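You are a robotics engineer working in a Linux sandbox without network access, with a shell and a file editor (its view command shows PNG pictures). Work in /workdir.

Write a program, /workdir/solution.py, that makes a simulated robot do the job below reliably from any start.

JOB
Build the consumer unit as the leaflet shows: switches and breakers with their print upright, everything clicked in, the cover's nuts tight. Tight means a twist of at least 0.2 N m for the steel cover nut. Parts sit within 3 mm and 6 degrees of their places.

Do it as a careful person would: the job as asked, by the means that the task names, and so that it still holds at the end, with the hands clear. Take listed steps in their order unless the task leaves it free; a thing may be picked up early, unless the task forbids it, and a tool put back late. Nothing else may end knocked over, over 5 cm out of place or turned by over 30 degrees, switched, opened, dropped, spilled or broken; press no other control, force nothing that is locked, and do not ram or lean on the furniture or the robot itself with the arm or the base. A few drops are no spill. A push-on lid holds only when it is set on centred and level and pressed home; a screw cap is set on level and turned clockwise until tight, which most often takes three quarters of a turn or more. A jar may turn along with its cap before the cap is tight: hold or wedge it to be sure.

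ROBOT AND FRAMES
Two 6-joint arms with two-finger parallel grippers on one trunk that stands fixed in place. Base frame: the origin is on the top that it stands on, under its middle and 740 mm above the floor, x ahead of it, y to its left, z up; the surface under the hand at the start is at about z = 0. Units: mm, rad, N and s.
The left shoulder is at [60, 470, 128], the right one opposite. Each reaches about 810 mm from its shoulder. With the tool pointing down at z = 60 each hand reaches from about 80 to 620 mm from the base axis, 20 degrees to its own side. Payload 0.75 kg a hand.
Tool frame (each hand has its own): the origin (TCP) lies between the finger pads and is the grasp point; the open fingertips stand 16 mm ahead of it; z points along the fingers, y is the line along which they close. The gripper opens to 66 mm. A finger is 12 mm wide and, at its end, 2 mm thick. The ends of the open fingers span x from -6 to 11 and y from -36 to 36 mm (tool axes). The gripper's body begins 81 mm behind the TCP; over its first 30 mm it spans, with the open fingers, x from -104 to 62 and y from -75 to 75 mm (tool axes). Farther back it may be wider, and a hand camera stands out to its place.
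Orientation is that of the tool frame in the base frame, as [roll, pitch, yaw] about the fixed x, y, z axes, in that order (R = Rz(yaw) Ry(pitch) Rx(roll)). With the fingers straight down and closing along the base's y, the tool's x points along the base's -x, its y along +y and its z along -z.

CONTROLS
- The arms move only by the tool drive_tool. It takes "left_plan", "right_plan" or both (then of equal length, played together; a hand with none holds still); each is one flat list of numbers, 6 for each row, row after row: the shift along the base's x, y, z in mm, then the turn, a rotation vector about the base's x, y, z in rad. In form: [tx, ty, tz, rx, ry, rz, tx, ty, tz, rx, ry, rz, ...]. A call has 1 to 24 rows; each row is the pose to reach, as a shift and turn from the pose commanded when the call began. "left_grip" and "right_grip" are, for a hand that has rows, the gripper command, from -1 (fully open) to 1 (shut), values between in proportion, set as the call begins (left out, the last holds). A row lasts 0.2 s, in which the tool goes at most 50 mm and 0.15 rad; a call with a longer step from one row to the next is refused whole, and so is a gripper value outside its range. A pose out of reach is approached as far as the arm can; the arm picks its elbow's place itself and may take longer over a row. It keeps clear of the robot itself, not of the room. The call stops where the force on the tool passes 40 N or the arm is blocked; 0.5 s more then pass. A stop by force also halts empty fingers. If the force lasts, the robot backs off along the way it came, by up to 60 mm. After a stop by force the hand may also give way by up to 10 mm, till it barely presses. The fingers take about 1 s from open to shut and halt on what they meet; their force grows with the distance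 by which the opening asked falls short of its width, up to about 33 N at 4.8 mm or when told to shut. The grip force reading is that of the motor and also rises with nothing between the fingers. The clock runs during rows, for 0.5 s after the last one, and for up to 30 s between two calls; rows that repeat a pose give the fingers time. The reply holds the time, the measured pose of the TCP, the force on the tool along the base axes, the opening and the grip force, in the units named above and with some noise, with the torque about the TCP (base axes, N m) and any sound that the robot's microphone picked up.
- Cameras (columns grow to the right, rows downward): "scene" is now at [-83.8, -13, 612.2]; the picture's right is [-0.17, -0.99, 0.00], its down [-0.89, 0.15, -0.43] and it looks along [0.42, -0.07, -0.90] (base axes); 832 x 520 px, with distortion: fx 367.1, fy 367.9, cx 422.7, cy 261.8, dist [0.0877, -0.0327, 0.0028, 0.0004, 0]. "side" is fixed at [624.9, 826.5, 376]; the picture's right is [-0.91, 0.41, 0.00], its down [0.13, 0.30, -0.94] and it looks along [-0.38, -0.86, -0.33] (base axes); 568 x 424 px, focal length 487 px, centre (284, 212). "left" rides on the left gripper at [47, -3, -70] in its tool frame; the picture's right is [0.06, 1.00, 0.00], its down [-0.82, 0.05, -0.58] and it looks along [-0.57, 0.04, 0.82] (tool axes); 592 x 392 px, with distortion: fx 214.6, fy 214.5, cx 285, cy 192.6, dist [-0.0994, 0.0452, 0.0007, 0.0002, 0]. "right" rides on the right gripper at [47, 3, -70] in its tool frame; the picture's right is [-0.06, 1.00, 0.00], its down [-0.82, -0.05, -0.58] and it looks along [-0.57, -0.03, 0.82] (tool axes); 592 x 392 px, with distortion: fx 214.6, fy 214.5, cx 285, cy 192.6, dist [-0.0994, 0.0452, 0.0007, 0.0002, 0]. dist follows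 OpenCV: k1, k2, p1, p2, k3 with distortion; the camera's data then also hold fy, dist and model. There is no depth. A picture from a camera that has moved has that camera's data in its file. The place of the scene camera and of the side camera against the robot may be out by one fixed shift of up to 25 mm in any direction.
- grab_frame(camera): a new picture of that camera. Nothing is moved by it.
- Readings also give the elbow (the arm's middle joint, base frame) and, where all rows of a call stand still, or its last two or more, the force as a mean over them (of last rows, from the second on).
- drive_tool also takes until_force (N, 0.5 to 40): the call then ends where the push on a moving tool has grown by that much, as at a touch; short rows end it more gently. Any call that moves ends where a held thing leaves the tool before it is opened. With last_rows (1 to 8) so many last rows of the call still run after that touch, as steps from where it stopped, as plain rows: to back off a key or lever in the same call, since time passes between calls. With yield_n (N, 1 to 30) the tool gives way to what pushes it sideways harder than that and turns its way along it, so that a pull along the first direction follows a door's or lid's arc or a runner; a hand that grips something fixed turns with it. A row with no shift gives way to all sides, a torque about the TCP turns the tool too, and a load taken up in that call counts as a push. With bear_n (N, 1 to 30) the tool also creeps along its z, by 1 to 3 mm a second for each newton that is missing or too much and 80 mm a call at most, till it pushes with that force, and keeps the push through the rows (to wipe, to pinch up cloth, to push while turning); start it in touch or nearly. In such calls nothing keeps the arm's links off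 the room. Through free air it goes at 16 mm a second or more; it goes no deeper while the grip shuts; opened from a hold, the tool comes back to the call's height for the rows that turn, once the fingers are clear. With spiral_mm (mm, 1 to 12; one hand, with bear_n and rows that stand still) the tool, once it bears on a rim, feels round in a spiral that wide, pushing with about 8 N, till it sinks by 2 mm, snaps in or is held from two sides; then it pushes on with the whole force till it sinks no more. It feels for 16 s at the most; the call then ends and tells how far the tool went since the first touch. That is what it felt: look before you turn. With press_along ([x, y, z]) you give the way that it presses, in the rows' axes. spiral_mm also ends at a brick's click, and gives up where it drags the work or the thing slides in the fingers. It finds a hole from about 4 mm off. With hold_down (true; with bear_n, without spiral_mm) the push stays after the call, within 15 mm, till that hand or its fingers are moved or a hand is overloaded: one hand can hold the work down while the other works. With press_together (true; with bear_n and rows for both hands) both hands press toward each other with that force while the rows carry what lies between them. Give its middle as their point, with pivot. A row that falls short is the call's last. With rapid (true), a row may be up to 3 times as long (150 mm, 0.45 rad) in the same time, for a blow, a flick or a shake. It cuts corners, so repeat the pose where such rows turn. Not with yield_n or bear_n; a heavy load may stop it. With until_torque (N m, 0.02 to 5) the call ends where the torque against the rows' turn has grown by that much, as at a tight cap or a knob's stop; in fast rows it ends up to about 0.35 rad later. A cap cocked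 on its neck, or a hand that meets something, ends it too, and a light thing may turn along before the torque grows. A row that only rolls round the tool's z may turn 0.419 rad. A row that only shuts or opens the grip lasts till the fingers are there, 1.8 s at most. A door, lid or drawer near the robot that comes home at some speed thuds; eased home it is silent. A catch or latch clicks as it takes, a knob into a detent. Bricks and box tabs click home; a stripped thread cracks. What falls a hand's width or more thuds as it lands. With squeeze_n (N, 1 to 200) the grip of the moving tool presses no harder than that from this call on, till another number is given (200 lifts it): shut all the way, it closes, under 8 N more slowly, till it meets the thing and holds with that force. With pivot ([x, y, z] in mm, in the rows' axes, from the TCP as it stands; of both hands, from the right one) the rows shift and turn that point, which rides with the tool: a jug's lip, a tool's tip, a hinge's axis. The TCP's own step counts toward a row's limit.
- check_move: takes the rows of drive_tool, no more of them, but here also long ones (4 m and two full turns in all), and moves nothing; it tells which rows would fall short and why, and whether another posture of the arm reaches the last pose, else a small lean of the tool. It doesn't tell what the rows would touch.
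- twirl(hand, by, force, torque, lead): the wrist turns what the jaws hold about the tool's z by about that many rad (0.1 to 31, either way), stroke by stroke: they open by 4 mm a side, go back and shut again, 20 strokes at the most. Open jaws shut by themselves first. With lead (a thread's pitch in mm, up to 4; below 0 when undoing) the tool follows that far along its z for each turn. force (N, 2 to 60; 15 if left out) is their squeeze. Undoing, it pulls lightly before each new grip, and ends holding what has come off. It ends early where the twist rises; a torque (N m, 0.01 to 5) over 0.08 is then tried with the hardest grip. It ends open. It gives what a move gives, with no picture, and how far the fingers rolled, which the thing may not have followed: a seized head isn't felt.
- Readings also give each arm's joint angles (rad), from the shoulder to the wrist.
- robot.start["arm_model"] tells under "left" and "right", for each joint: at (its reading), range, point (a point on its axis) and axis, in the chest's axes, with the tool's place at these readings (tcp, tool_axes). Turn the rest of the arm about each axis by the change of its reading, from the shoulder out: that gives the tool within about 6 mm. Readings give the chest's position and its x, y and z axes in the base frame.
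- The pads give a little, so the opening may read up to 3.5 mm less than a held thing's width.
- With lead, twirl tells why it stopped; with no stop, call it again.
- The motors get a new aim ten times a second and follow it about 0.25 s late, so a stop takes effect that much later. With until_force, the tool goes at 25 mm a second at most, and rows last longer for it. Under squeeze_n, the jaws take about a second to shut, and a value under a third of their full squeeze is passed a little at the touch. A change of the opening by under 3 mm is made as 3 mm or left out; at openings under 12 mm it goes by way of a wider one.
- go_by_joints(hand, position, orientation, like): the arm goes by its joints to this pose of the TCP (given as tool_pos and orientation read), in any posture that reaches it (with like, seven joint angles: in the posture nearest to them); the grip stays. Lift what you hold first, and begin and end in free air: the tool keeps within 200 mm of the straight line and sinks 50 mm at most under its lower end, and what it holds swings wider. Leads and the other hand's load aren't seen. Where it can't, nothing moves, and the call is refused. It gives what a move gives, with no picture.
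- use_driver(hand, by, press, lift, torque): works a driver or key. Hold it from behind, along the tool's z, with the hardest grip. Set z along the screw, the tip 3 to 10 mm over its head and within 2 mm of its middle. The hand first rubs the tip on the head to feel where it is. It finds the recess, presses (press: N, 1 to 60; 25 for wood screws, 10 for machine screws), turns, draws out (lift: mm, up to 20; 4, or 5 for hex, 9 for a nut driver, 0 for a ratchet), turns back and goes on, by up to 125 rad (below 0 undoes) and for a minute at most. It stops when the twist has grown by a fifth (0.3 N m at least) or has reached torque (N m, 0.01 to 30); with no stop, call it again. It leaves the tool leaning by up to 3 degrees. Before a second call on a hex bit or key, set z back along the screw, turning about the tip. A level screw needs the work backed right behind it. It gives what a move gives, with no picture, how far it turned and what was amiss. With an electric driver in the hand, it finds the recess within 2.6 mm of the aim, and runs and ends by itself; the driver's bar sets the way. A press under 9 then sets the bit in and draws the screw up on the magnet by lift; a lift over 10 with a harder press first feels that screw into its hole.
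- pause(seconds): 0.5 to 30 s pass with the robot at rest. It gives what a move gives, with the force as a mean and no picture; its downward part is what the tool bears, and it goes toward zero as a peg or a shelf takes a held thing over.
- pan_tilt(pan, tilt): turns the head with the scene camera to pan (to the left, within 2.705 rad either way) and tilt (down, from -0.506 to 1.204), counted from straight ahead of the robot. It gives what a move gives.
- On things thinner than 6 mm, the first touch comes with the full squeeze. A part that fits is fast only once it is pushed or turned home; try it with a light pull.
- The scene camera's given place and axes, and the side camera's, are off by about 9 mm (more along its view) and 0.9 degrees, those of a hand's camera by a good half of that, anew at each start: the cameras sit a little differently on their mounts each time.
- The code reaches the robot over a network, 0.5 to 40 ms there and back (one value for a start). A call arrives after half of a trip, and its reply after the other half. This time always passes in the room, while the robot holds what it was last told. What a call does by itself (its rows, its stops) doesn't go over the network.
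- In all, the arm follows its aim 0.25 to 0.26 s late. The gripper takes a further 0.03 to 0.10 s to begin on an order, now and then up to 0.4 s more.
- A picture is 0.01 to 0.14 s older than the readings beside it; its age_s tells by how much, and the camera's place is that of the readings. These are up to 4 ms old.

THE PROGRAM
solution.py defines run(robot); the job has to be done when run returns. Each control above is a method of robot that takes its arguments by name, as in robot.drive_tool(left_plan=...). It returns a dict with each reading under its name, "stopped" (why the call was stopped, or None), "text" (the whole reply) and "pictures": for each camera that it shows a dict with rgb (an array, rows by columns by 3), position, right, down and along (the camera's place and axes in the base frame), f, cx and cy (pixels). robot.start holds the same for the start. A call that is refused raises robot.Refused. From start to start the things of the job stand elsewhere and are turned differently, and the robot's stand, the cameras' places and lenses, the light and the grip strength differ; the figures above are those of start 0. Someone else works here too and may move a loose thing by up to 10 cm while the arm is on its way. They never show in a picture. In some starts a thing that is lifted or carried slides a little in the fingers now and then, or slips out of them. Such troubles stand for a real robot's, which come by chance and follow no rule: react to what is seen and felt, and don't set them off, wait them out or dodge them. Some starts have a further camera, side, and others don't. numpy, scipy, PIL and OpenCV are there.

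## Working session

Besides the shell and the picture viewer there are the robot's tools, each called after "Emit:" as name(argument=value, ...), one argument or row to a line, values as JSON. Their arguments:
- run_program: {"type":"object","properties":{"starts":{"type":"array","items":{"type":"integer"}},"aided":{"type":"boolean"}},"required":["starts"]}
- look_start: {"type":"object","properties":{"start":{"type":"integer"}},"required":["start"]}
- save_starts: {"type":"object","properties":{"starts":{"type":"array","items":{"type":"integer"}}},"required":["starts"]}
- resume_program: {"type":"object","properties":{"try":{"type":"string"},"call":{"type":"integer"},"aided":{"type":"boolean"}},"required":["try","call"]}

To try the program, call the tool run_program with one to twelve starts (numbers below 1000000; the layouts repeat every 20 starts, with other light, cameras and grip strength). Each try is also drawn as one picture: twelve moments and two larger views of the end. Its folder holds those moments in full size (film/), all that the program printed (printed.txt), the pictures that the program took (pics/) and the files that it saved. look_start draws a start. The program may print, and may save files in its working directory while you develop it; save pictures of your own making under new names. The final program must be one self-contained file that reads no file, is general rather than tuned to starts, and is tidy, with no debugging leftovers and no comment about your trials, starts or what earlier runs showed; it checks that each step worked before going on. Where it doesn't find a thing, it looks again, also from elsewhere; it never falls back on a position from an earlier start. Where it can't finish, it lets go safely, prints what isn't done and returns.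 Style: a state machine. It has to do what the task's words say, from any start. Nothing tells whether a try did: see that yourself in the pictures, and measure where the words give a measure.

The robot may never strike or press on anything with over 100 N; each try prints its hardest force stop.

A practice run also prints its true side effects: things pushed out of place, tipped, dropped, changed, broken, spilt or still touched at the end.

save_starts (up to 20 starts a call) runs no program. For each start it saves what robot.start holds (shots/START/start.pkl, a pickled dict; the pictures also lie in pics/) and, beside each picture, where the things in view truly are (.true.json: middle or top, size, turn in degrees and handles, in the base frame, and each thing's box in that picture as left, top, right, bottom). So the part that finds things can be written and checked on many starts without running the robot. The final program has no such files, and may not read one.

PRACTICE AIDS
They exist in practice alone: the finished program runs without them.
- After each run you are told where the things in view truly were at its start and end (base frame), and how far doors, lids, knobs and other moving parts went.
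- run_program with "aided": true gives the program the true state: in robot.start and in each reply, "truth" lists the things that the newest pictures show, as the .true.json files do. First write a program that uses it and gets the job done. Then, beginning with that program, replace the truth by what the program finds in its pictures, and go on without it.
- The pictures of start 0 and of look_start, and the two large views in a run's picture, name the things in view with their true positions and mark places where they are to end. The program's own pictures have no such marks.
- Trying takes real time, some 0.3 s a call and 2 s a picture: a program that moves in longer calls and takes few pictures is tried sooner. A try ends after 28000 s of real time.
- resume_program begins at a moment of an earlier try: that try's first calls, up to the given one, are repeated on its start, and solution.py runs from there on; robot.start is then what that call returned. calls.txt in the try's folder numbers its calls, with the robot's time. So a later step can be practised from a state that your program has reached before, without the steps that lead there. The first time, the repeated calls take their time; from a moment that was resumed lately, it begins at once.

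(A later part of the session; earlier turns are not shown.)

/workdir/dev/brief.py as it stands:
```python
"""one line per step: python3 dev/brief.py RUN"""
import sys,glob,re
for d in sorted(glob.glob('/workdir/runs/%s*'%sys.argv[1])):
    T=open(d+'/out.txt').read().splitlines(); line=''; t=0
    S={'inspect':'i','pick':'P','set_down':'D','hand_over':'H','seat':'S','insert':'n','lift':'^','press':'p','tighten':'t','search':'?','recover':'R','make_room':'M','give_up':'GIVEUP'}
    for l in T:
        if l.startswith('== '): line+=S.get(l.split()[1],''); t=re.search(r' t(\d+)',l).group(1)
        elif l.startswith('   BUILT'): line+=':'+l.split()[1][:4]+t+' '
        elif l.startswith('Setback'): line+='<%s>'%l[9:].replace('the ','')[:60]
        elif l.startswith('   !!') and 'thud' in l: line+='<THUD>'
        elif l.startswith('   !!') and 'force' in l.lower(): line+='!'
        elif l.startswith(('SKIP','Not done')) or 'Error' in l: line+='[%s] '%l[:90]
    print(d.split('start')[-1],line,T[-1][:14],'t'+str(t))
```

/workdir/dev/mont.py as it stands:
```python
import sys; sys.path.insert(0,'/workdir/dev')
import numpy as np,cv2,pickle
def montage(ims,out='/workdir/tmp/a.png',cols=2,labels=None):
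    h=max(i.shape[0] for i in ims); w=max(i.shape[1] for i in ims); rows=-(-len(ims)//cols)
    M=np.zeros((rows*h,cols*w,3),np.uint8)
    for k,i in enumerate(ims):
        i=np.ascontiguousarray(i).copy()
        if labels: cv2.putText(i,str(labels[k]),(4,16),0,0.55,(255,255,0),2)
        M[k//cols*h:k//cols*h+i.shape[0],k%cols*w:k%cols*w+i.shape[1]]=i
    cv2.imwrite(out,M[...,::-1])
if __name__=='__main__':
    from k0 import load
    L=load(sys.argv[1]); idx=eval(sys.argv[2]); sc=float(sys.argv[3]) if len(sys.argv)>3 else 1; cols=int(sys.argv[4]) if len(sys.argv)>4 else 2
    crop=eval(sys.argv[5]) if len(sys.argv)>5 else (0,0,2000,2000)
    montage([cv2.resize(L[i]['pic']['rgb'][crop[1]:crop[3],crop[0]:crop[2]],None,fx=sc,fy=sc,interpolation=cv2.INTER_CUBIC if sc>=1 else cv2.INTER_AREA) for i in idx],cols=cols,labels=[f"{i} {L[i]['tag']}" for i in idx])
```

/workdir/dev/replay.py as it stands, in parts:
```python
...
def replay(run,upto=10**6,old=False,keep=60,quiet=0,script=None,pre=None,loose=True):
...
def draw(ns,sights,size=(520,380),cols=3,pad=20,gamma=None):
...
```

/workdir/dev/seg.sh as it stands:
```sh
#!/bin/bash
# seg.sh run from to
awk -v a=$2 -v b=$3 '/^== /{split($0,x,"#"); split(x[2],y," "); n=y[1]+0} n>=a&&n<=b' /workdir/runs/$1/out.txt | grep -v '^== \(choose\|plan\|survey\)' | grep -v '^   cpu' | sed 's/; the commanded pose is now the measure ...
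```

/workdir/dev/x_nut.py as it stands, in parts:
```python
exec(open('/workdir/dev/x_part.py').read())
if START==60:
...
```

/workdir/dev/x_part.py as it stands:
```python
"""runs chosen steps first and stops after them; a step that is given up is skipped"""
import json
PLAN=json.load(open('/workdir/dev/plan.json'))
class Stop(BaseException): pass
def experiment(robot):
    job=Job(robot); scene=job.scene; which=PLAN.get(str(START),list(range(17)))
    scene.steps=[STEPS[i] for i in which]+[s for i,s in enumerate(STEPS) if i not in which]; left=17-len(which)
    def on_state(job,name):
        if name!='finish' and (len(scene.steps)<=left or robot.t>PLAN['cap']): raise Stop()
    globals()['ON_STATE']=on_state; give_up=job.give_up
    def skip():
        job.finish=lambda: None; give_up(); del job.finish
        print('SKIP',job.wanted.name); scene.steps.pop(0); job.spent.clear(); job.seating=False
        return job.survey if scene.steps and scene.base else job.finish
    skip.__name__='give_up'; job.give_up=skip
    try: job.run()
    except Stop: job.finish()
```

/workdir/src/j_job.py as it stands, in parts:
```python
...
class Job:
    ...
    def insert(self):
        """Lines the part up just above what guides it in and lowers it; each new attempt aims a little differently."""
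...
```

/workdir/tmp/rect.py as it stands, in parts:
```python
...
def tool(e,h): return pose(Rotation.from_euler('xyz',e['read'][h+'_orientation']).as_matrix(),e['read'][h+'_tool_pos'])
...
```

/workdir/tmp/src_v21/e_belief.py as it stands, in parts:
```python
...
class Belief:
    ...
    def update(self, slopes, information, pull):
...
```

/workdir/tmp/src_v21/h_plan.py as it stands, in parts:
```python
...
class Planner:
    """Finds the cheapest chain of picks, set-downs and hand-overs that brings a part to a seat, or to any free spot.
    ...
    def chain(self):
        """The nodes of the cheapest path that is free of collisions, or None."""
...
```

Emit:
run_program(
  starts=[31,33,54,55,39,44,60],
  aided=true,
)

```text
start 31: the program ran to its end; ended at 454 s after 297 calls; force stops 0; side effects: none; picture: runs/022_start31/film.png
truly, at the start (base frame, mm): consumer unit base middle [404.0, -52.0, 52.0], turned 78.0 degrees; orange busbar middle [271.0, -156.0, 16.0], turned -90.0 degrees; white front cover middle [441.0, -403.0, 43.0], turned 0.0 degrees; cable grommet middle [250.0, 348.0, 20.0], turned 156.0 degrees; cable grommet middle [193.0, 278.0, 13.0], turned 54.0 degrees; blue neutral bar middle [192.0, 99.0, 6.0], turned -91.0 degrees; green earth bar middle [211.0, -26.0, 15.0], turned 120.0 degrees; red main switch middle [581.0, 216.0, 27.0], turned 175.0 degrees; black trip switch middle [506.0, 333.0, 27.0], turned 12.0 degrees; yellow breaker middle [360.0, 224.0, 46.0], turned -90.0 degrees; yellow breaker middle [361.0, 124.0, 46.0], turned -90.0 degrees; blue breaker middle [360.0, 324.0, 46.0], turned -90.0 degrees; blue breaker middle [360.0, 174.0, 46.0], turned -90.0 degrees; green breaker middle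 [360.0, 274.0, 46.0], turned -90.0 degrees; green breaker middle [485.0, 179.0, 46.0], turned -90.0 degrees; grey blanking module middle [357.0, -231.0, 18.0], turned 98.0 degrees
truly, at the end (base frame, mm): consumer unit base middle [403.0, -51.0, 52.0], turned 78.0 degrees; orange busbar middle [271.0, -156.0, 16.0], turned -90.0 degrees; white front cover middle [404.0, -52.0, 59.0], turned 78.0 degrees; cable grommet middle [250.0, 348.0, 20.0], turned 156.0 degrees; cable grommet middle [193.0, 278.0, 12.0], turned 52.0 degrees; blue neutral bar middle [192.0, 99.0, 6.0], turned -91.0 degrees; green earth bar middle [211.0, -26.0, 15.0], turned 120.0 degrees; red main switch middle [581.0, 216.0, 27.0], turned 173.0 degrees; black trip switch middle [505.0, 333.0, 27.0], turned 14.0 degrees; yellow breaker middle [360.0, 224.0, 46.0], turned -90.0 degrees; yellow breaker middle [360.0, 124.0, 46.0], turned -90.0 degrees; blue breaker middle [360.0, 324.0, 46.0], turned -90.0 degrees; blue breaker middle [360.0, 174.0, 46.0], turned -90.0 degrees; green breaker middle [360.0, 274.0, 46.0], turned -90.0 degrees; green breaker middle [485.0, 180.0, 46.0], turned -90.0 degrees; grey blanking module middle [357.0, -231.0, 18.0], turned 98.0 degrees

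start 33: the program ran to its end; ended at 487 s after 308 calls; force stops 1, the hardest at 40 N; side effects: none; picture: runs/022_start33/film.png
truly, at the start (base frame, mm): consumer unit base middle [412.0, -82.0, 52.0], turned -89.0 degrees; orange busbar middle [316.0, -316.0, 16.0], turned -11.0 degrees; white front cover middle [351.0, -463.0, 43.0], turned -10.0 degrees; cable grommet middle [195.0, 11.0, 14.0], turned 112.0 degrees; cable grommet middle [498.0, 104.0, 20.0], turned -150.0 degrees; blue neutral bar middle [204.0, -47.0, 15.0], turned -28.0 degrees; green earth bar middle [289.0, 86.0, 15.0], turned -89.0 degrees; red main switch middle [524.0, 367.0, 24.0], turned 91.0 degrees; black trip switch middle [543.0, 253.0, 27.0], turned 107.0 degrees; yellow breaker middle [356.0, 207.0, 46.0], turned -89.0 degrees; yellow breaker middle [358.0, 107.0, 46.0], turned -89.0 degrees; blue breaker middle [353.0, 307.0, 46.0], turned -89.0 degrees; blue breaker middle [357.0, 157.0, 46.0], turned -89.0 degrees; green breaker middle [355.0, 257.0, 46.0], turned -89.0 degrees; green breaker middle [482.0, 165.0, 46.0], turned -89.0 degrees; grey blanking module middle [430.0, -262.0, 18.0], turned 130.0 degrees
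truly, at the end (base frame, mm): consumer unit base middle [409.0, -43.0, 52.0], turned -87.0 degrees; orange busbar middle [316.0, -316.0, 16.0], turned -11.0 degrees; white front cover middle [408.0, -44.0, 59.0], turned -87.0 degrees; cable grommet middle [195.0, 11.0, 13.0], turned 114.0 degrees; cable grommet middle [498.0, 104.0, 20.0], turned -150.0 degrees; blue neutral bar middle [203.0, -47.0, 14.0], turned -30.0 degrees; green earth bar middle [289.0, 86.0, 15.0], turned -89.0 degrees; red main switch middle [524.0, 367.0, 24.0], turned 91.0 degrees; black trip switch middle [543.0, 253.0, 27.0], turned 105.0 degrees; yellow breaker middle [356.0, 207.0, 46.0], turned -89.0 degrees; yellow breaker middle [358.0, 107.0, 46.0], turned -89.0 degrees; blue breaker middle [353.0, 307.0, 46.0], turned -89.0 degrees; blue breaker middle [357.0, 157.0, 46.0], turned -89.0 degrees; green breaker middle [354.0, 257.0, 46.0], turned -89.0 degrees; green breaker middle [482.0, 165.0, 46.0], turned -89.0 degrees; grey blanking module middle [430.0, -262.0, 18.0], turned 127.0 degrees

start 54: the program ran to its end; ended at 412 s after 261 calls; force stops 0; side effects: none; picture: runs/022_start54/film.png
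truly, at the start (base frame, mm): consumer unit base middle [403.0, -15.0, 52.0], turned -90.0 degrees; orange busbar middle [191.0, -122.0, 15.0], turned 118.0 degrees; white front cover middle [457.0, -388.0, 43.0], turned -84.0 degrees; cable grommet middle [201.0, 334.0, 20.0], turned -78.0 degrees; cable grommet middle [408.0, 444.0, 11.0], turned -95.0 degrees; blue neutral bar middle [190.0, 32.0, 12.0], turned -110.0 degrees; green earth bar middle [214.0, 152.0, 15.0], turned -51.0 degrees; red main switch middle [512.0, 317.0, 27.0], turned -41.0 degrees; black trip switch middle [504.0, 411.0, 27.0], turned 88.0 degrees; yellow breaker middle [354.0, 275.0, 46.0], turned -90.0 degrees; yellow breaker middle [354.0, 175.0, 46.0], turned -90.0 degrees; blue breaker middle [354.0, 375.0, 46.0], turned -90.0 degrees; blue breaker middle [354.0, 225.0, 46.0], turned -90.0 degrees; green breaker middle [354.0, 325.0, 46.0], turned -90.0 degrees; green breaker middle [479.0, 230.0, 46.0], turned -90.0 degrees; grey blanking module middle [218.0, -208.0, 18.0], turned -125.0 degrees
truly, at the end (base frame, mm): consumer unit base middle [403.0, -16.0, 52.0], turned -90.0 degrees; orange busbar middle [189.0, -122.0, 14.0], turned 117.0 degrees; white front cover middle [403.0, -17.0, 59.0], turned 90.0 degrees; cable grommet middle [201.0, 334.0, 20.0], turned -78.0 degrees; cable grommet middle [408.0, 444.0, 11.0], turned -95.0 degrees; blue neutral bar middle [188.0, 32.0, 12.0], turned -109.0 degrees; green earth bar middle [214.0, 152.0, 15.0], turned -51.0 degrees; red main switch middle [511.0, 317.0, 27.0], turned -39.0 degrees; black trip switch middle [504.0, 411.0, 27.0], turned 88.0 degrees; yellow breaker middle [354.0, 275.0, 46.0], turned -90.0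 degrees; yellow breaker middle [354.0, 175.0, 46.0], turned -90.0 degrees; blue breaker middle [354.0, 375.0, 46.0], turned -90.0 degrees; blue breaker middle [354.0, 225.0, 46.0], turned -90.0 degrees; green breaker middle [354.0, 325.0, 46.0], turned -90.0 degrees; green breaker middle [479.0, 229.0, 46.0], turned -90.0 degrees; grey blanking module middle [218.0, -208.0, 18.0], turned -126.0 degrees

start 55: the program ran to its end; ended at 454 s after 303 calls; force stops 0; side effects: none; picture: runs/022_start55/film.png
truly, at the start (base frame, mm): consumer unit base middle [406.0, -87.0, 52.0], turned -88.0 degrees; orange busbar middle [301.0, -61.0, 16.0], turned 87.0 degrees; white front cover middle [413.0, -494.0, 43.0], turned -167.0 degrees; cable grommet middle [156.0, -98.0, 11.0], turned 19.0 degrees; cable grommet middle [242.0, 299.0, 20.0], turned -85.0 degrees; blue neutral bar middle [216.0, -12.0, 15.0], turned -16.0 degrees; green earth bar middle [199.0, 159.0, 15.0], turned -32.0 degrees; red main switch middle [512.0, 283.0, 27.0], turned -50.0 degrees; black trip switch middle [204.0, 83.0, 27.0], turned 160.0 degrees; yellow breaker middle [344.0, 200.0, 46.0], turned -88.0 degrees; yellow breaker middle [348.0, 100.0, 46.0], turned -88.0 degrees; blue breaker middle [340.0, 300.0, 46.0], turned -88.0 degrees; blue breaker middle [346.0, 150.0, 46.0], turned -88.0 degrees; green breaker middle [342.0, 250.0, 46.0], turned -88.0 degrees; green breaker middle [471.0, 160.0, 46.0], turned -88.0 degrees; grey blanking module middle [193.0, -242.0, 16.0], turned -178.0 degrees
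truly, at the end (base frame, mm): consumer unit base middle [405.0, -88.0, 52.0], turned -88.0 degrees; orange busbar middle [301.0, -61.0, 16.0], turned 87.0 degrees; white front cover middle [406.0, -89.0, 59.0], turned -88.0 degrees; cable grommet middle [156.0, -98.0, 11.0], turned 19.0 degrees; cable grommet middle [242.0, 299.0, 20.0], turned -85.0 degrees; blue neutral bar middle [216.0, -12.0, 15.0], turned -16.0 degrees; green earth bar middle [199.0, 159.0, 15.0], turned -32.0 degrees; red main switch middle [511.0, 283.0, 27.0], turned -47.0 degrees; black trip switch middle [204.0, 83.0, 27.0], turned 159.0 degrees; yellow breaker middle [344.0, 200.0, 46.0], turned -88.0 degrees; yellow breaker middle [348.0, 100.0, 46.0], turned -88.0 degrees; blue breaker middle [340.0, 300.0, 46.0], turned -88.0 degrees; blue breaker middle [346.0, 150.0, 46.0], turned -88.0 degrees; green breaker middle [342.0, 250.0, 46.0], turned -88.0 degrees; green breaker middle [471.0, 160.0, 46.0], turned -88.0 degrees; grey blanking module middle [192.0, -242.0, 16.0], turned -178.0 degrees

start 39: the program ran to its end; ended at 493 s after 306 calls; force stops 0; side effects: cu blank is still touched; picture: runs/022_start39/film.png
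truly, at the start (base frame, mm): consumer unit base middle [416.0, -66.0, 52.0], turned -90.0 degrees; orange busbar middle [243.0, 133.0, 16.0], turned -97.0 degrees; white front cover middle [431.0, -414.0, 43.0], turned 179.0 degrees; cable grommet middle [302.0, 40.0, 20.0], turned 84.0 degrees; cable grommet middle [566.0, 338.0, 20.0], turned 59.0 degrees; blue neutral bar middle [218.0, -90.0, 15.0], turned 108.0 degrees; green earth bar middle [232.0, 12.0, 15.0], turned -113.0 degrees; red main switch middle [285.0, 364.0, 27.0], turned 87.0 degrees; black trip switch middle [199.0, 244.0, 25.0], turned 180.0 degrees; yellow breaker middle [367.0, 224.0, 46.0], turned -90.0 degrees; yellow breaker middle [366.0, 124.0, 46.0], turned -90.0 degrees; blue breaker middle [367.0, 324.0, 46.0], turned -90.0 degrees; blue breaker middle [367.0, 174.0, 46.0], turned -90.0 degrees; green breaker middle [367.0, 274.0, 46.0], turned -90.0 degrees; green breaker middle [492.0, 179.0, 46.0], turned -90.0 degrees; grey blanking module middle [377.0, -272.0, 18.0], turned -123.0 degrees
truly, at the end (base frame, mm): consumer unit base middle [416.0, -66.0, 52.0], turned -90.0 degrees; orange busbar middle [243.0, 133.0, 16.0], turned -97.0 degrees; white front cover middle [431.0, -414.0, 43.0], turned 179.0 degrees; cable grommet middle [302.0, 39.0, 20.0], turned 84.0 degrees; cable grommet middle [566.0, 338.0, 20.0], turned 59.0 degrees; blue neutral bar middle [218.0, -90.0, 15.0], turned 108.0 degrees; green earth bar middle [232.0, 12.0, 15.0], turned -113.0 degrees; red main switch middle [416.0, 15.0, 65.0], turned -91.0 degrees; black trip switch middle [416.0, -21.0, 65.0], turned -90.0 degrees; yellow breaker middle [416.0, -48.0, 65.0], turned -90.0 degrees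; yellow breaker middle [366.0, 124.0, 46.0], turned -90.0 degrees; blue breaker middle [367.0, 324.0, 46.0], turned -90.0 degrees; blue breaker middle [366.0, 174.0, 46.0], turned -90.0 degrees; green breaker middle [367.0, 274.0, 46.0], turned -90.0 degrees; green breaker middle [491.0, 179.0, 46.0], turned -90.0 degrees; grey blanking module middle [292.0, -467.0, 198.0], turned 180.0 degrees

start 44: the program ran to its end; ended at 330 s after 193 calls; force stops 0; side effects: none; picture: runs/022_start44/film.png
truly, at the start (base frame, mm): consumer unit base middle [363.0, 52.0, 52.0], turned -91.0 degrees; orange busbar middle [222.0, -36.0, 16.0], turned -91.0 degrees; white front cover middle [360.0, -348.0, 43.0], turned -104.0 degrees; cable grommet middle [190.0, 225.0, 20.0], turned 33.0 degrees; cable grommet middle [137.0, 165.0, 14.0], turned -83.0 degrees; blue neutral bar middle [151.0, -21.0, 14.0], turned 44.0 degrees; green earth bar middle [168.0, 63.0, 15.0], turned 175.0 degrees; red main switch middle [505.0, 491.0, 25.0], turned 89.0 degrees; black trip switch middle [422.0, 482.0, 27.0], turned 87.0 degrees; yellow breaker middle [317.0, 342.0, 46.0], turned -91.0 degrees; yellow breaker middle [316.0, 242.0, 46.0], turned -91.0 degrees; blue breaker middle [318.0, 442.0, 46.0], turned -91.0 degrees; blue breaker middle [316.0, 292.0, 46.0], turned -91.0 degrees; green breaker middle [318.0, 392.0, 46.0], turned -91.0 degrees; green breaker middle [441.0, 296.0, 46.0], turned -91.0 degrees; grey blanking module middle [393.0, -150.0, 18.0], turned -110.0 degrees
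truly, at the end (base frame, mm): consumer unit base middle [363.0, 52.0, 52.0], turned -91.0 degrees; orange busbar middle [222.0, -37.0, 16.0], turned -91.0 degrees; white front cover middle [360.0, -348.0, 43.0], turned -104.0 degrees; cable grommet middle [313.0, 160.0, 25.0], turned 56.0 degrees; cable grommet middle [137.0, 165.0, 14.0], turned -83.0 degrees; blue neutral bar middle [150.0, -21.0, 14.0], turned 44.0 degrees; green earth bar middle [168.0, 63.0, 15.0], turned 175.0 degrees; red main switch middle [364.0, 133.0, 65.0], turned -90.0 degrees; black trip switch middle [364.0, 97.0, 65.0], turned -90.0 degrees; yellow breaker middle [317.0, 342.0, 46.0], turned -91.0 degrees; yellow breaker middle [316.0, 242.0, 46.0], turned -91.0 degrees; blue breaker middle [318.0, 442.0, 46.0], turned -91.0 degrees; blue breaker middle [316.0, 292.0, 46.0], turned -91.0 degrees; green breaker middle [318.0, 392.0, 46.0], turned -91.0 degrees; green breaker middle [441.0, 296.0, 46.0], turned -91.0 degrees; grey blanking module middle [393.0, -150.0, 18.0], turned -111.0 degrees

start 60: the program ran to its end; ended at 78 s after 48 calls; force stops 0; side effects: cu nut1 is still touched; picture: runs/022_start60/film.png
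truly, at the start (base frame, mm): consumer unit base middle [367.0, -35.0, 52.0], turned -89.0 degrees; orange busbar middle [154.0, -149.0, 13.0], turned -99.0 degrees; white front cover middle [353.0, -360.0, 43.0], turned 1.0 degrees; cable grommet middle [493.0, 415.0, 14.0], turned -176.0 degrees; cable grommet middle [436.0, 289.0, 20.0], turned 113.0 degrees; blue neutral bar middle [175.0, 149.0, 15.0], turned -49.0 degrees; green earth bar middle [174.0, 14.0, 15.0], turned 79.0 degrees; red main switch middle [435.0, 341.0, 46.0], turned -89.0 degrees; black trip switch middle [531.0, 280.0, 27.0], turned 68.0 degrees; yellow breaker middle [312.0, 254.0, 46.0], turned -89.0 degrees; yellow breaker middle [314.0, 154.0, 46.0], turned -89.0 degrees; blue breaker middle [310.0, 354.0, 46.0], turned -89.0 degrees; blue breaker middle [313.0, 204.0, 46.0], turned -89.0 degrees; green breaker middle [311.0, 304.0, 46.0], turned -89.0 degrees; green breaker middle [438.0, 211.0, 46.0], turned -89.0 degrees; grey blanking module middle [420.0, -227.0, 18.0], turned -128.0 degrees
truly, at the end (base frame, mm): consumer unit base middle [367.0, -35.0, 52.0], turned -89.0 degrees; orange busbar middle [154.0, -149.0, 13.0], turned -99.0 degrees; white front cover middle [353.0, -360.0, 43.0], turned 1.0 degrees; cable grommet middle [493.0, 415.0, 14.0], turned -176.0 degrees; cable grommet middle [436.0, 289.0, 20.0], turned 113.0 degrees; blue neutral bar middle [175.0, 149.0, 15.0], turned -49.0 degrees; green earth bar middle [174.0, 14.0, 15.0], turned 79.0 degrees; red main switch middle [435.0, 341.0, 46.0], turned -89.0 degrees; black trip switch middle [531.0, 280.0, 27.0], turned 68.0 degrees; yellow breaker middle [312.0, 254.0, 46.0], turned -89.0 degrees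; yellow breaker middle [314.0, 154.0, 46.0], turned -89.0 degrees; blue breaker middle [310.0, 354.0, 46.0], turned -89.0 degrees; blue breaker middle [313.0, 204.0, 46.0], turned -89.0 degrees; green breaker middle [311.0, 304.0, 46.0], turned -89.0 degrees; green breaker middle [438.0, 211.0, 46.0], turned -89.0 degrees; grey blanking module middle [420.0, -227.0, 18.0], turned -127.0 degrees
```

```bash
cd /workdir; python3 dev/brief.py 022; grep -h "short\|moor\|wring" runs/022_*/out.txt | cut -c1-110 | head -50; ls runs/022_start60/pics | tail -8
```

```text
31 iPSSnp:cove72 iPSn^nttttttt:nut246 iPDPSnttttttt:nut446  END cpu 33 t446
33 iPSnp:cove67 iPDPSnttttttt<nut is not home>RiP<left arm is held up>R!<left arm stopped: stopped in row 4 (left hand): force on too>RiPDPSn^n<nut is not seen on its stud>RiPt<nut is not seen on its stud>RiP<nut is not seen on its stud>Ri END cpu 32 t482
39 iPDPSnp<main switch is not home>RiPSnp:main169 iPDPDPSnp:trip303 iPDPSnp:yell380 iP<right arm stopped: stopped in row 6 (right hand): held thing>RiPDPDP END cpu 41 t490
44 iPSnp:grom63 iiPDPSnp:main161 iPDPS<right arm can not go there>RDPSnp<trip switch is not home>RiPp:trip326  END cpu 32 t326
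54 iPSnp:cove77 iPSnttttttt:nut235 iPSnttttttt:nut407  END cpu 27 t407
55 iPSSnp:cove60 iPDPDPSnttttttt:nut284 iPSnttttttt:nut449  END cpu 25 t449
60 iP<left arm stopped: stopped in row 8 (left hand): held thing l>RiP END cpu 12 t62
   short [2.1 0.3 6.8]
   wring True
   moor [-0.2 -0.3 0.0|-0.1 0.1 -0.7] [ 0.3 -0.1 -1.2] 
   wring True
   moor [1.2 -1.1 0.0|-0.3 -0.4 -0.0] [ 4.5 -4.8  2.5] 
   wring True
   moor [0.4 0.2 0.6|0.1 -0.1 -0.7] [-6.9  7.3 -3.8] 
   short [ 6.4  4.0 14.9]
   short [-109.4  403.0   96.6]
   moor [2.2 3.8 0.1|0.3 0.3 0.3] [-7.0  7.2 -3.9] 
   short [ 0.4 -2.2  7.4]
   short [-0.6 -1.9  7.8]
   short [-0.6  0.1 47.6]
   moor [-0.2 -0.1 0.0|-0.1 0.1 -0.0] [-2.4 -1.8 -0.6] 
   short [ 2.1 -2.0  7.4]
   short [0.7 1.1 8.4]
   short [1.7 1.6 7.4]
   short [1.8 0.6 8.4]
   wring True
   moor [-0.2 -0.5 -0.1|-0.2 0.1 -0.7] [ 3.7 -4.9  0.2] 
   wring True
   moor [-1.0 -1.0 0.7|-0.3 0.3 -1.5] [-1.2 -1.6 -0.6] 
   wring True
   moor [-0.5 0.5 0.0|0.2 0.2 -0.7] [-2.5  4.2 -2.1] 
   wring True
   moor [1.3 0.6 0.1|0.1 -0.3 -1.0] [-0.8 -0.7 -0.7] 
   short [ 0.0 -0.2 22.4]
   moor [-0.5 1.3 0.1|0.3 0.1 0.1] [-2.5  3.7 -1.9] 
049_left.json
049_left.png
054_right.json
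054_right.png
057_right.json
057_right.png
059_right.json
059_right.png
```

```bash
cd /workdir; tail -22 runs/022_start60/out.txt | cut -c1-150; python3 - <<'E'
import sys; sys.path.insert(0,'/workdir/dev')
import cv2,numpy as np
from mont import montage
ims=[cv2.imread(f'/workdir/runs/022_start60/pics/{n}_right.png')[...,::-1] for n in ('054','057','059')]
montage([cv2.resize(((i[40:260,170:400]/255)**0.7*255).astype(np.uint8),None,fx=2.3,fy=2.3,interpolation=cv2.INTER_CUBIC) for i in ims],cols=3)
E
awk '/== seat/{c++} c>=2' runs/022_start33/out.txt | grep -v "^   bear\|^   roll\|shut" | cut -c1-150 | head -90
```

```text
   adopt #26 nut m1.00 c0.96 n34 [247.8  89.7  16.6] 
== choose  #26 t44 
== inspect  #26 t44 nut
   adopt #29 nut m1.00 c0.95 n105 [248.4  89.2  16.7] 
   track #29 base m0.94 c0.98 n456 [1.0 -0.7 -0.3|-0.2 -0.4 0.1] err[-2.1  6.9 -0.5] tilt 0/0
   track #29 yellow b m0.89 c0.89 n306 [1.8 -0.1 -1.2|-0.1 -0.4 -0.0] err[-6.0  6.4  0.1] tilt 1/0
== plan  #29 t50 nut
   -> pick left grip z [ 0.0  0.0 -1.0] w 26 tilt 0 at [248.4  90.0  33.3] tight 8.2 q [-64.0  22.0  99.0   0.0  60.0 -11.0]
== pick  #29 t50 nut
   track #31 nut m1.00 c0.93 n98 [-0.3 0.0 0.4|0.1 0.1 -1.3] 
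   track #34 nut m0.99 c0.96 n154 [-0.7 -0.1 0.1|-0.0 0.3 -0.8] 
   align [-0.3 -0.4 0.6|0.1 -0.2 -0.8] -> [-0.3 -0.4 0.6|0.1 -0.2 -0.8] 0 nudges
   track #36 nut m0.93 c0.97 n153 [0.2 0.0 -0.3|0.0 -0.3 0.0] 
   align [1.4 0.5 -2.0|-0.2 0.6 -0.1] -> [0.5 0.3 0.6|-0.2 0.5 -0.1] 1 nudges
   shut 24.8
   track #40 nut m0.98 c0.98 n122 [1.4 -0.2 -2.2|-2.0 1.5 0.3] 
== plan  #40 t62 nut
   -> seat left grip z [ 0.0  0.0 -1.0] w 26 tilt 2 at [358.1  93.7 100.6] tight 16.0 q [-52.0  27.0  76.0   2.0  78.0 -39.0]
   track #44 nut m0.94 c0.99 n16 [1.8 3.3 0.0|1.3 -1.1 -0.2] 
   track #46 nut m0.94 c0.98 n47 [1.4 -1.5 -0.1|0.2 -0.9 -0.2] 
   track #48 nut m0.89 c0.98 n61 [3.3 -1.5 -2.5|0.8 -0.3 -0.1] 
END cpu 12
== seat  #78 t119 nut
   track #80 nut m0.97 c0.99 n94 [1.1 -0.0 -1.0|0.4 -2.2 -0.4] 
   track #80 base m0.91 c0.92 n222 [-0.5 -0.4 -0.3|-0.1 0.5 0.0] err[ 2.2 -4.1 -0.5] tilt 0/0
== insert  #81 t125 nut
   track #82 nut m0.99 c0.99 n95 [0.3 0.1 -0.4|0.7 -0.2 -0.7] 
   track #82 base m0.91 c0.93 n212 [-0.2 -0.2 0.0|-0.1 0.0 -0.0] err[ 2.2 -4.0 -0.5] tilt 0/0
   align [0.7 0.6 1.4|0.7 -0.3 -0.6] -> [-0.1 0.4 -0.2|0.8 -0.0 -0.7] 1 nudges
   lower [0.1 0.4 0.9|-0.0 -0.0 -0.2] read [ 7.7 -8.1  1.6]
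   lower [0.1 0.4 8.2|-0.4 -0.5 0.0] read [ 0.7 -1.9 12.3]
   track #90 nut m0.99 c1.00 n96 [0.2 0.1 -0.4|-0.1 1.6 0.1] 
   track #90 base m0.91 c0.93 n209 [0.1 0.1 -0.1|0.1 -0.1 -0.0] err[ 2.1 -4.0 -0.5] tilt 0/0
   is_in True [-0.5 0.4 5.5|-1.3 -0.4 0.0] 
== regrip  #90 t137 nut
   align [-0.3 1.2 -0.5|3.0 1.0 -1.0] -> [1.8 -0.8 -0.8|1.4 -0.5 -0.3] 1 nudges
   track #95 base m0.86 c0.85 n189 [-1.4 -1.5 0.1|-0.2 -0.0 -0.4] err[ 1.7 -3.5 -0.5] tilt 0/0
   track #95 nut m0.97 c0.73 n129 [0.3 0.4 0.5|-1.2 -1.0 -0.0] 
   is_in True [-0.2 0.2 5.9|1.0 -1.2 0.0] 
   align [3.0 0.6 -0.1|0.5 1.5 -3.6] -> [-0.6 0.8 0.2|0.5 0.4 -3.9] 1 nudges
== tighten  #97 t144 nut
== regrip  #100 t151 nut
   align [-1.8 -0.8 0.1|-0.1 0.3 -1.1] -> [-1.8 -0.8 0.1|-0.1 0.3 -1.1] 0 nudges
   track #105 base m0.86 c0.87 n186 [-0.6 -0.6 0.0|-0.1 -0.1 -0.1] err[ 1.5 -3.1 -0.5] tilt 0/0
   track #105 nut m0.97 c0.76 n130 [-0.1 0.4 0.1|-1.2 0.0 0.2] 
   is_in True [-0.2 -0.0 5.1|-0.1 -1.1 0.0] 
   align [-0.4 0.7 -0.8|0.4 0.2 -3.8] -> [-0.4 0.7 -0.8|0.4 0.2 -3.8] 0 nudges
== tighten  #106 t158 nut
== regrip  #109 t164 nut
   align [-1.7 -0.6 -0.8|0.1 0.1 -1.3] -> [-1.7 -0.6 -0.8|0.1 0.1 -1.3] 0 nudges
   track #114 base m0.84 c0.87 n173 [-0.4 -0.4 0.0|-0.1 0.0 -0.0] err[ 1.4 -2.8 -0.5] tilt 0/0
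   track #114 nut m0.96 c0.76 n126 [0.0 0.5 0.2|-0.3 -0.8 0.3] 
   is_in True [-0.3 0.0 4.3|0.7 -0.2 0.0] 
   align [0.3 0.8 -1.7|0.4 0.4 -3.8] -> [-0.4 1.0 1.2|0.3 0.1 -3.9] 1 nudges
== tighten  #116 t174 nut
== regrip  #119 t179 nut
   align [-1.8 -0.5 0.9|0.2 -0.0 -1.0] -> [-1.8 -0.5 0.9|0.2 -0.0 -1.0] 0 nudges
   track #124 base m0.85 c0.85 n169 [0.1 -0.1 -0.1|0.0 -0.1 -0.0] err[ 1.4 -2.7 -0.5] tilt 0/0
   track #124 nut m0.97 c0.75 n128 [0.1 0.1 0.0|-1.7 -0.5 -0.1] 
   is_in True [-0.0 0.1 3.5|0.5 -1.6 -0.0] 
   align [-1.0 1.3 -0.7|0.2 -0.1 -3.7] -> [-0.7 0.9 -0.8|0.2 -0.1 -4.1] 1 nudges
== tighten  #126 t188 nut
== regrip  #129 t193 nut
   align [-1.6 -0.4 -2.0|0.1 -0.2 -1.1] -> [-1.6 -0.4 -2.0|0.1 -0.2 -1.1] 0 nudges
   track #134 base m0.85 c0.89 n189 [0.2 -0.1 -0.1|-0.1 -0.1 0.1] err[ 1.4 -2.6 -0.5] tilt 0/0
   track #134 nut m0.98 c0.76 n120 [0.2 0.1 -0.1|-1.7 -0.7 -0.0] 
   is_in True [-0.0 0.1 2.5|0.7 -1.6 -0.0] 
   align [0.5 0.5 -2.7|0.3 0.1 -3.7] -> [-0.4 -0.6 0.8|0.6 -0.0 -4.0] 2 nudges
== tighten  #137 t202 nut
== regrip  #140 t215 nut
   align [0.1 0.7 1.3|0.3 0.4 -1.2] -> [0.1 0.7 1.3|0.3 0.4 -1.2] 0 nudges
   track #145 base m0.85 c0.86 n172 [0.4 -0.0 -0.1|-0.0 0.0 -0.0] err[ 1.4 -2.7 -0.5] tilt 0/0
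   track #145 nut m0.98 c0.78 n124 [-0.1 0.5 -0.4|-1.2 -1.3 0.3] 
   is_in True [-0.3 -0.0 1.3|1.2 -1.1 0.0] 
   align [-0.1 0.7 1.0|0.6 -0.2 -3.7] -> [-0.1 0.7 1.0|0.6 -0.2 -3.7] 0 nudges
== tighten  #146 t223 nut
== regrip  #149 t235 nut
   align [-0.1 0.7 1.3|0.4 0.2 -1.1] -> [-0.1 0.7 1.3|0.4 0.2 -1.1] 0 nudges
   track #154 base m0.82 c0.84 n165 [0.1 0.4 0.1|-0.1 -0.2 0.2] err[ 1.6 -2.4 -0.5] tilt 0/0
   track #154 nut m0.96 c0.78 n122 [-0.5 0.7 -0.3|-0.3 -1.0 0.0] 
   is_in True [-0.4 -0.3 0.2|0.9 -0.2 -0.0] 
   align [-0.0 1.3 2.3|0.5 -0.8 -3.0] -> [0.0 -0.6 -1.1|1.0 -0.7 -3.3] 1 nudges
== tighten  #156 t244 nut
   !! #159 drive_tool stopped in row 17 (left hand): the torque grew by the amount asked; the commanded pose is now the measured one []
   wring True
== release  #160 t256 nut
   moor [0.4 0.2 0.6|0.1 -0.1 -0.7] [-6.9  7.3 -3.8] 
== check  #163 t260 nut
   track #164 base m0.91 c0.93 n141 [0.1 -0.3 0.6|0.2 0.0 0.2] err[ 1.1 -2.4 -0.5] tilt 0/0
   track #164 nut m0.74 c0.87 n53 [0.3 4.1 6.7|12.8 5.5 -0.1] 
Setback: the nut is not home
== recover  #164 t260 nut
== survey  #164 t260 
   track #165 base m0.94 c0.96 n206 [1.0 -0.2 0.1|-0.1 -0.0 0.1] err[ 0.9 -3.0 -0.5] tilt 0/0
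== choose  #165 t260 
== inspect  #165 t260 nut
   adopt #168 nut m1.00 c1.00 n98 [412.2  36.2  82.1] 
   track #168 base m0.95 c0.96 n189 [0.9 0.4 0.3|-0.0 -0.1 -0.1] err[ 1.1 -3.1 -0.5] tilt 0/0
== plan  #168 t267 nut
   -> pick left grip z [-0.3  0.0 -1.0] w 26 tilt 14 at [412.3  38.2  99.3] tight 6.1 q [-47.0  36.0  62.0 -11.0  72.0  41.0]
== pick  #168 t267 nut
   track #170 base m0.93 c0.96 n162 [0.6 -0.2 0.2|-0.1 -0.1 -0.1] err[ 1.2 -3.3 -0.5] tilt 0/0
   track #170 nut m0.97 c0.94 n133 [-0.4 0.1 -0.3|-0.3 0.1 0.2] 
   track #173 nut m0.98 c0.94 n98 [-0.8 0.0 -0.8|-0.4 0.9 0.1] 
   align [0.4 1.6 -0.2|0.6 1.0 -0.1] -> [0.2 -0.0 0.3|0.7 0.4 -0.2] 1 nudges
   track #176 nut m0.99 c0.95 n105 [0.7 -0.2 0.6|-1.1 0.2 0.7] 
   align [-0.2 1.3 -3.4|1.3 0.3 0.4] -> [-0.3 0.7 0.2|0.2 0.8 0.1] 2 nudges
   is_in True [0.5 0.1 -1.3|-0.2 -0.2 0.0] 
   short [ 6.4  4.0 14.9]
Setback: the left arm is held up
== recover  #180 t281 nut
== survey  #182 t285 
```

View /workdir/tmp/a.png

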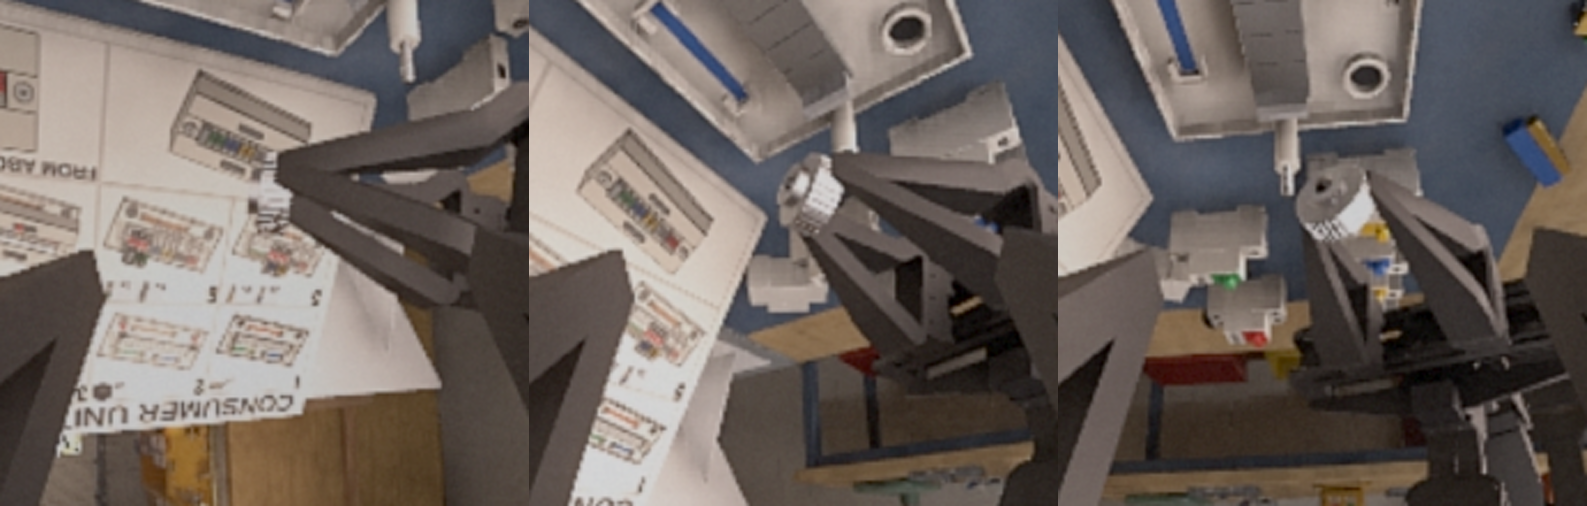

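```bash
cd /workdir; export OMP_NUM_THREADS=1 OPENBLAS_NUM_THREADS=1; cat > tmp/p1.py <<'E'
import sys; sys.path.insert(0,'/workdir/dev')
from replay import *
ns=replay('022_start33',168,old=True,keep=40,quiet=10**6,script='/workdir/dev/x_part.py'); globals().update({k:v for k,v in ns.items() if k[0]!='_' and k!='print'})
job=ns['JOB']; P=Planner(job.scene,job.rig.arms,job.part,job.scene.steps[0][1],1.0,1); nodes=P.chain()
H=len(P.holds)
def nm(n): return ('hold',P.holds[n][0].side,P.holds[n][1].tool[:3,2].round(1),P.holds[n][1].seating) if n<H else ('pose',P.place[n-H]) if n<P.goal else ('place',n-P.goal)
print([nm(n) for n in nodes]); 
for e,st in list(P.checked.items())[:30]:
    s=st[e[0]]; print(nm(e[0]),nm(e[1]),s.cost,s.empty.tightest,s.laden.tightest)
print(len(P.checked))
draw(ns,[s for s in ns['SIGHTS'] if s.n in(154,164,168) and s.kind is NUT],size=(380,330),cols=4)
E
timeout 500 python3 tmp/p1.py; dev/seg.sh 022_start39 55 100 150 | tail -32
```

```text
[('place', 1), ('pose', np.int64(1)), ('hold', 'left', array([-0.3,  0.0, -1.0]), inf), ('pose', np.int64(3)), ('place', np.int32(3)), ('pose', np.int64(3)), ('hold', 'left', array([ 0.0,  0.0, -1.0]), 0.0), ('pose', np.int64(0)), ('place', np.int32(0))]
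('hold', 'left', array([ 0.0,  0.0, -1.0]), 0.0) ('pose', np.int64(1)) inf 6.503014193470676 -inf
('hold', 'left', array([ 0.0,  0.0, -1.0]), 0.0) ('pose', np.int64(1)) inf 6.465852566420267 -inf
('hold', 'left', array([ 0.0,  0.0, -1.0]), 0.0) ('pose', np.int64(1)) inf 6.619374486106395 -inf
('hold', 'left', array([ 0.0,  0.0, -1.0]), 0.0) ('pose', np.int64(1)) inf 6.465852566420267 -inf
('hold', 'left', array([ 0.0,  0.0, -1.0]), 0.0) ('pose', np.int64(1)) inf 6.913257805623942 -inf
('hold', 'left', array([ 0.0,  0.0, -1.0]), 0.0) ('pose', np.int64(1)) inf 6.538250465332439 -inf
('hold', 'left', array([ 0.0,  0.0, -1.0]), 0.0) ('pose', np.int64(1)) inf 7.041344278246356 -inf
('hold', 'left', array([ 0.0,  0.0, -1.0]), 0.0) ('pose', np.int64(1)) inf 6.492738441158394 -inf
('hold', 'left', array([ 0.0,  0.0, -1.0]), 0.0) ('pose', np.int64(1)) inf 6.735868968691946 -inf
('hold', 'left', array([ 0.0,  0.0, -1.0]), 0.0) ('pose', np.int64(1)) inf 6.552324460716704 -inf
('hold', 'left', array([ 0.0,  0.0, -1.0]), 0.0) ('pose', np.int64(1)) inf 6.462757557409319 -inf
('hold', 'left', array([ 0.0,  0.0, -1.0]), 0.0) ('pose', np.int64(1)) inf 6.497004149684884 -inf
('hold', 'left', array([ 0.0,  0.0, -1.0]), 0.0) ('pose', np.int64(1)) inf 6.49802537432204 -inf
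('hold', 'left', array([ 0.0,  0.0, -1.0]), 0.0) ('pose', np.int64(1)) inf 6.49802537432204 -inf
('hold', 'left', array([ 0.0,  0.0, -1.0]), 0.0) ('pose', np.int64(1)) inf 6.87979500661713 -inf
('hold', 'left', array([ 0.0,  0.0, -1.0]), 0.0) ('pose', np.int64(1)) inf 7.041344278246356 -inf
('hold', 'left', array([ 0.0,  0.0, -1.0]), 0.0) ('pose', np.int64(1)) inf 6.497004149684884 -inf
('hold', 'left', array([ 0.0,  0.0, -1.0]), 0.0) ('pose', np.int64(1)) inf 6.492738441158394 -inf
('hold', 'left', array([ 0.0,  0.0, -1.0]), 0.0) ('pose', np.int64(1)) inf 6.641574538199222 -inf
('hold', 'left', array([ 0.0,  0.0, -1.0]), 0.0) ('pose', np.int64(1)) inf 6.459505660491601 -inf
('hold', 'left', array([ 0.0,  0.0, -1.0]), 0.0) ('pose', np.int64(1)) inf 6.764682180630544 -inf
('hold', 'left', array([ 0.0,  0.0, -1.0]), 0.0) ('pose', np.int64(1)) inf 6.462757557409319 -inf
('hold', 'left', array([ 0.0,  0.0, -1.0]), 0.0) ('pose', np.int64(1)) inf 6.7426020897049455 -inf
('hold', 'left', array([ 0.0,  0.0, -1.0]), 0.0) ('pose', np.int64(1)) inf 6.552324460716704 -inf
('hold', 'left', array([ 0.0,  0.0, -1.0]), 0.0) ('pose', np.int64(1)) inf 6.503014193470676 -inf
('hold', 'left', array([ 0.0,  0.0, -1.0]), 0.0) ('pose', np.int64(1)) inf 6.538250465332439 -inf
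('hold', 'left', array([ 0.0,  0.0, -1.0]), 0.0) ('pose', np.int64(1)) inf 6.913257805623942 -inf
('hold', 'left', array([ 0.0,  0.0, -1.0]), 0.0) ('pose', np.int64(1)) inf -inf -inf
('hold', 'left', array([ 0.0,  0.0, -1.0]), 0.0) ('pose', np.int64(1)) inf 6.606206420888313 -inf
('hold', 'left', array([ 0.0,  0.0, -1.0]), 0.0) ('pose', np.int64(1)) inf 6.764682180630544 -inf
48
 track #79 main swi m0.96 c0.92 n297 [-0.1 0.2 -0.1|0.2 0.1 0.1] err[2.6 0.5 -0.5] tilt 0/0
 align [-0.0 1.1 -1.0|0.1 -0.1 0.3] -> [-0.0 1.1 -1.0|0.1 -0.1 0.3] 0 nudges
 track #81 main swi m0.92 c0.91 n305 [-0.0 0.0 -0.2|-0.0 0.3 0.1] err[2.6 0.4 -0.7] tilt 0/0
 align [0.8 1.3 -4.1|-0.0 -0.3 -0.0] -> [-0.1 -0.4 0.6|0.4 -0.1 -0.1] 1 nudges
 shut 44.5
 is_in False [5.9 -0.6 -0.9|-0.5 0.4 -0.4] TRUE in base [-75.0 0.0 19.0] tilt 0 yaw -90.0 base [416.0, -66.0, 52.0] -90.0
 track #85 main swi m0.90 c0.91 n295 [-0.0 0.5 -0.3|0.8 0.9 0.0] err[3.2 -0.5 -1.3] tilt 1/1
 -> seat right grip z [-0.2 -0.0 -1.0] w 44.8 tilt 14 at [419.2 9.7 95.1] tight 30.0 q [50.0 48.0 41.0 10.0 81.0 139.0]
== seat #85 t151 main switch
 track #87 main swi m0.91 c0.90 n277 [0.1 -0.2 -0.2|-0.2 -0.1 0.0] err[3.1 0.1 -1.5] tilt 0/1
 track #87 base m0.93 c0.92 n303 [-0.2 -0.1 0.2|-0.3 -0.0 -0.1] err[3.1 0.7 -0.3] tilt 0/0
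== insert #88 t156 main switch
 track #89 main swi m0.91 c0.92 n281 [0.0 -0.0 -0.1|-0.0 -0.0 -0.0] err[3.0 0.2 -0.8] tilt 0/2
 track #89 base m0.94 c0.93 n337 [0.0 -0.0 0.0|0.0 0.0 -0.0] err[3.1 0.7 -0.3] tilt 0/0
 align [6.8 0.7 2.9|-0.1 -0.3 0.2] -> [0.0 0.0 -1.0|-0.6 0.9 -0.0] 2 nudges
 track #92 main swi m0.92 c0.91 n282 [-0.1 -0.0 -0.1|-0.0 0.1 0.0] err[2.7 0.3 -1.8] tilt 1/1
 track #92 base m0.90 c0.94 n303 [0.0 0.0 -0.0|0.0 0.0 -0.0] err[3.1 0.7 -0.3] tilt 0/0
 align [-0.1 -0.1 -1.0|-0.6 1.0 0.0] -> [-0.1 -0.1 -1.0|-0.6 1.0 0.0] 0 nudges
 lower [0.2 0.8 2.4|-0.1 0.1 -0.2] read [9.8 11.9 4.6]
 track #95 main swi m0.90 c0.92 n272 [-0.1 0.1 0.0|0.1 0.1 -0.0] err[3.2 0.6 -0.8] tilt 0/1
 track #95 base m0.93 c0.93 n322 [0.0 0.2 0.1|-0.0 -0.0 0.0] err[3.2 0.7 -0.3] tilt 0/0
 is_in True [-1.1 -0.1 -0.2|-0.1 0.3 -0.2] TRUE in base [-82.0 0.0 20.0] tilt 1 yaw -90.0 base [416.0, -66.0, 52.0] -90.0
== press #95 t162 main switch
 bear 20 read [-4.9 -5.0 14.7] |16| moved [-0.6 -1.0 -0.6] 
 !! #97 drive_tool ['heard: snap']
 bear 33 read [4.4 5.9 26.6] |28| moved [0.0 -1.0 -1.4] 
 bear 2 read [-9.5 -9.7 -4.4] |14| moved [-0.0 0.4 0.0] 
== release #98 t165 main switch
== check #100 t169 main switch
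 track #101 base m0.93 c0.93 n361 [0.0 -0.3 -0.0|-0.1 -0.0 -0.1] err[3.1 0.6 -0.3] tilt 0/0
 track #101 main swi m0.96 c0.93 n261 [1.3 0.3 -0.5|0.6 -1.5 -0.5] err[3.0 0.3 -0.2] tilt 2/0
 BUILT main switch [1.2 0.3 -0.5|0.6 -1.5 -0.5] TRUE in base [-81.0 0.0 19.0] tilt 0 yaw -91.0 base [416.0, -66.0, 52.0] -90.0
```

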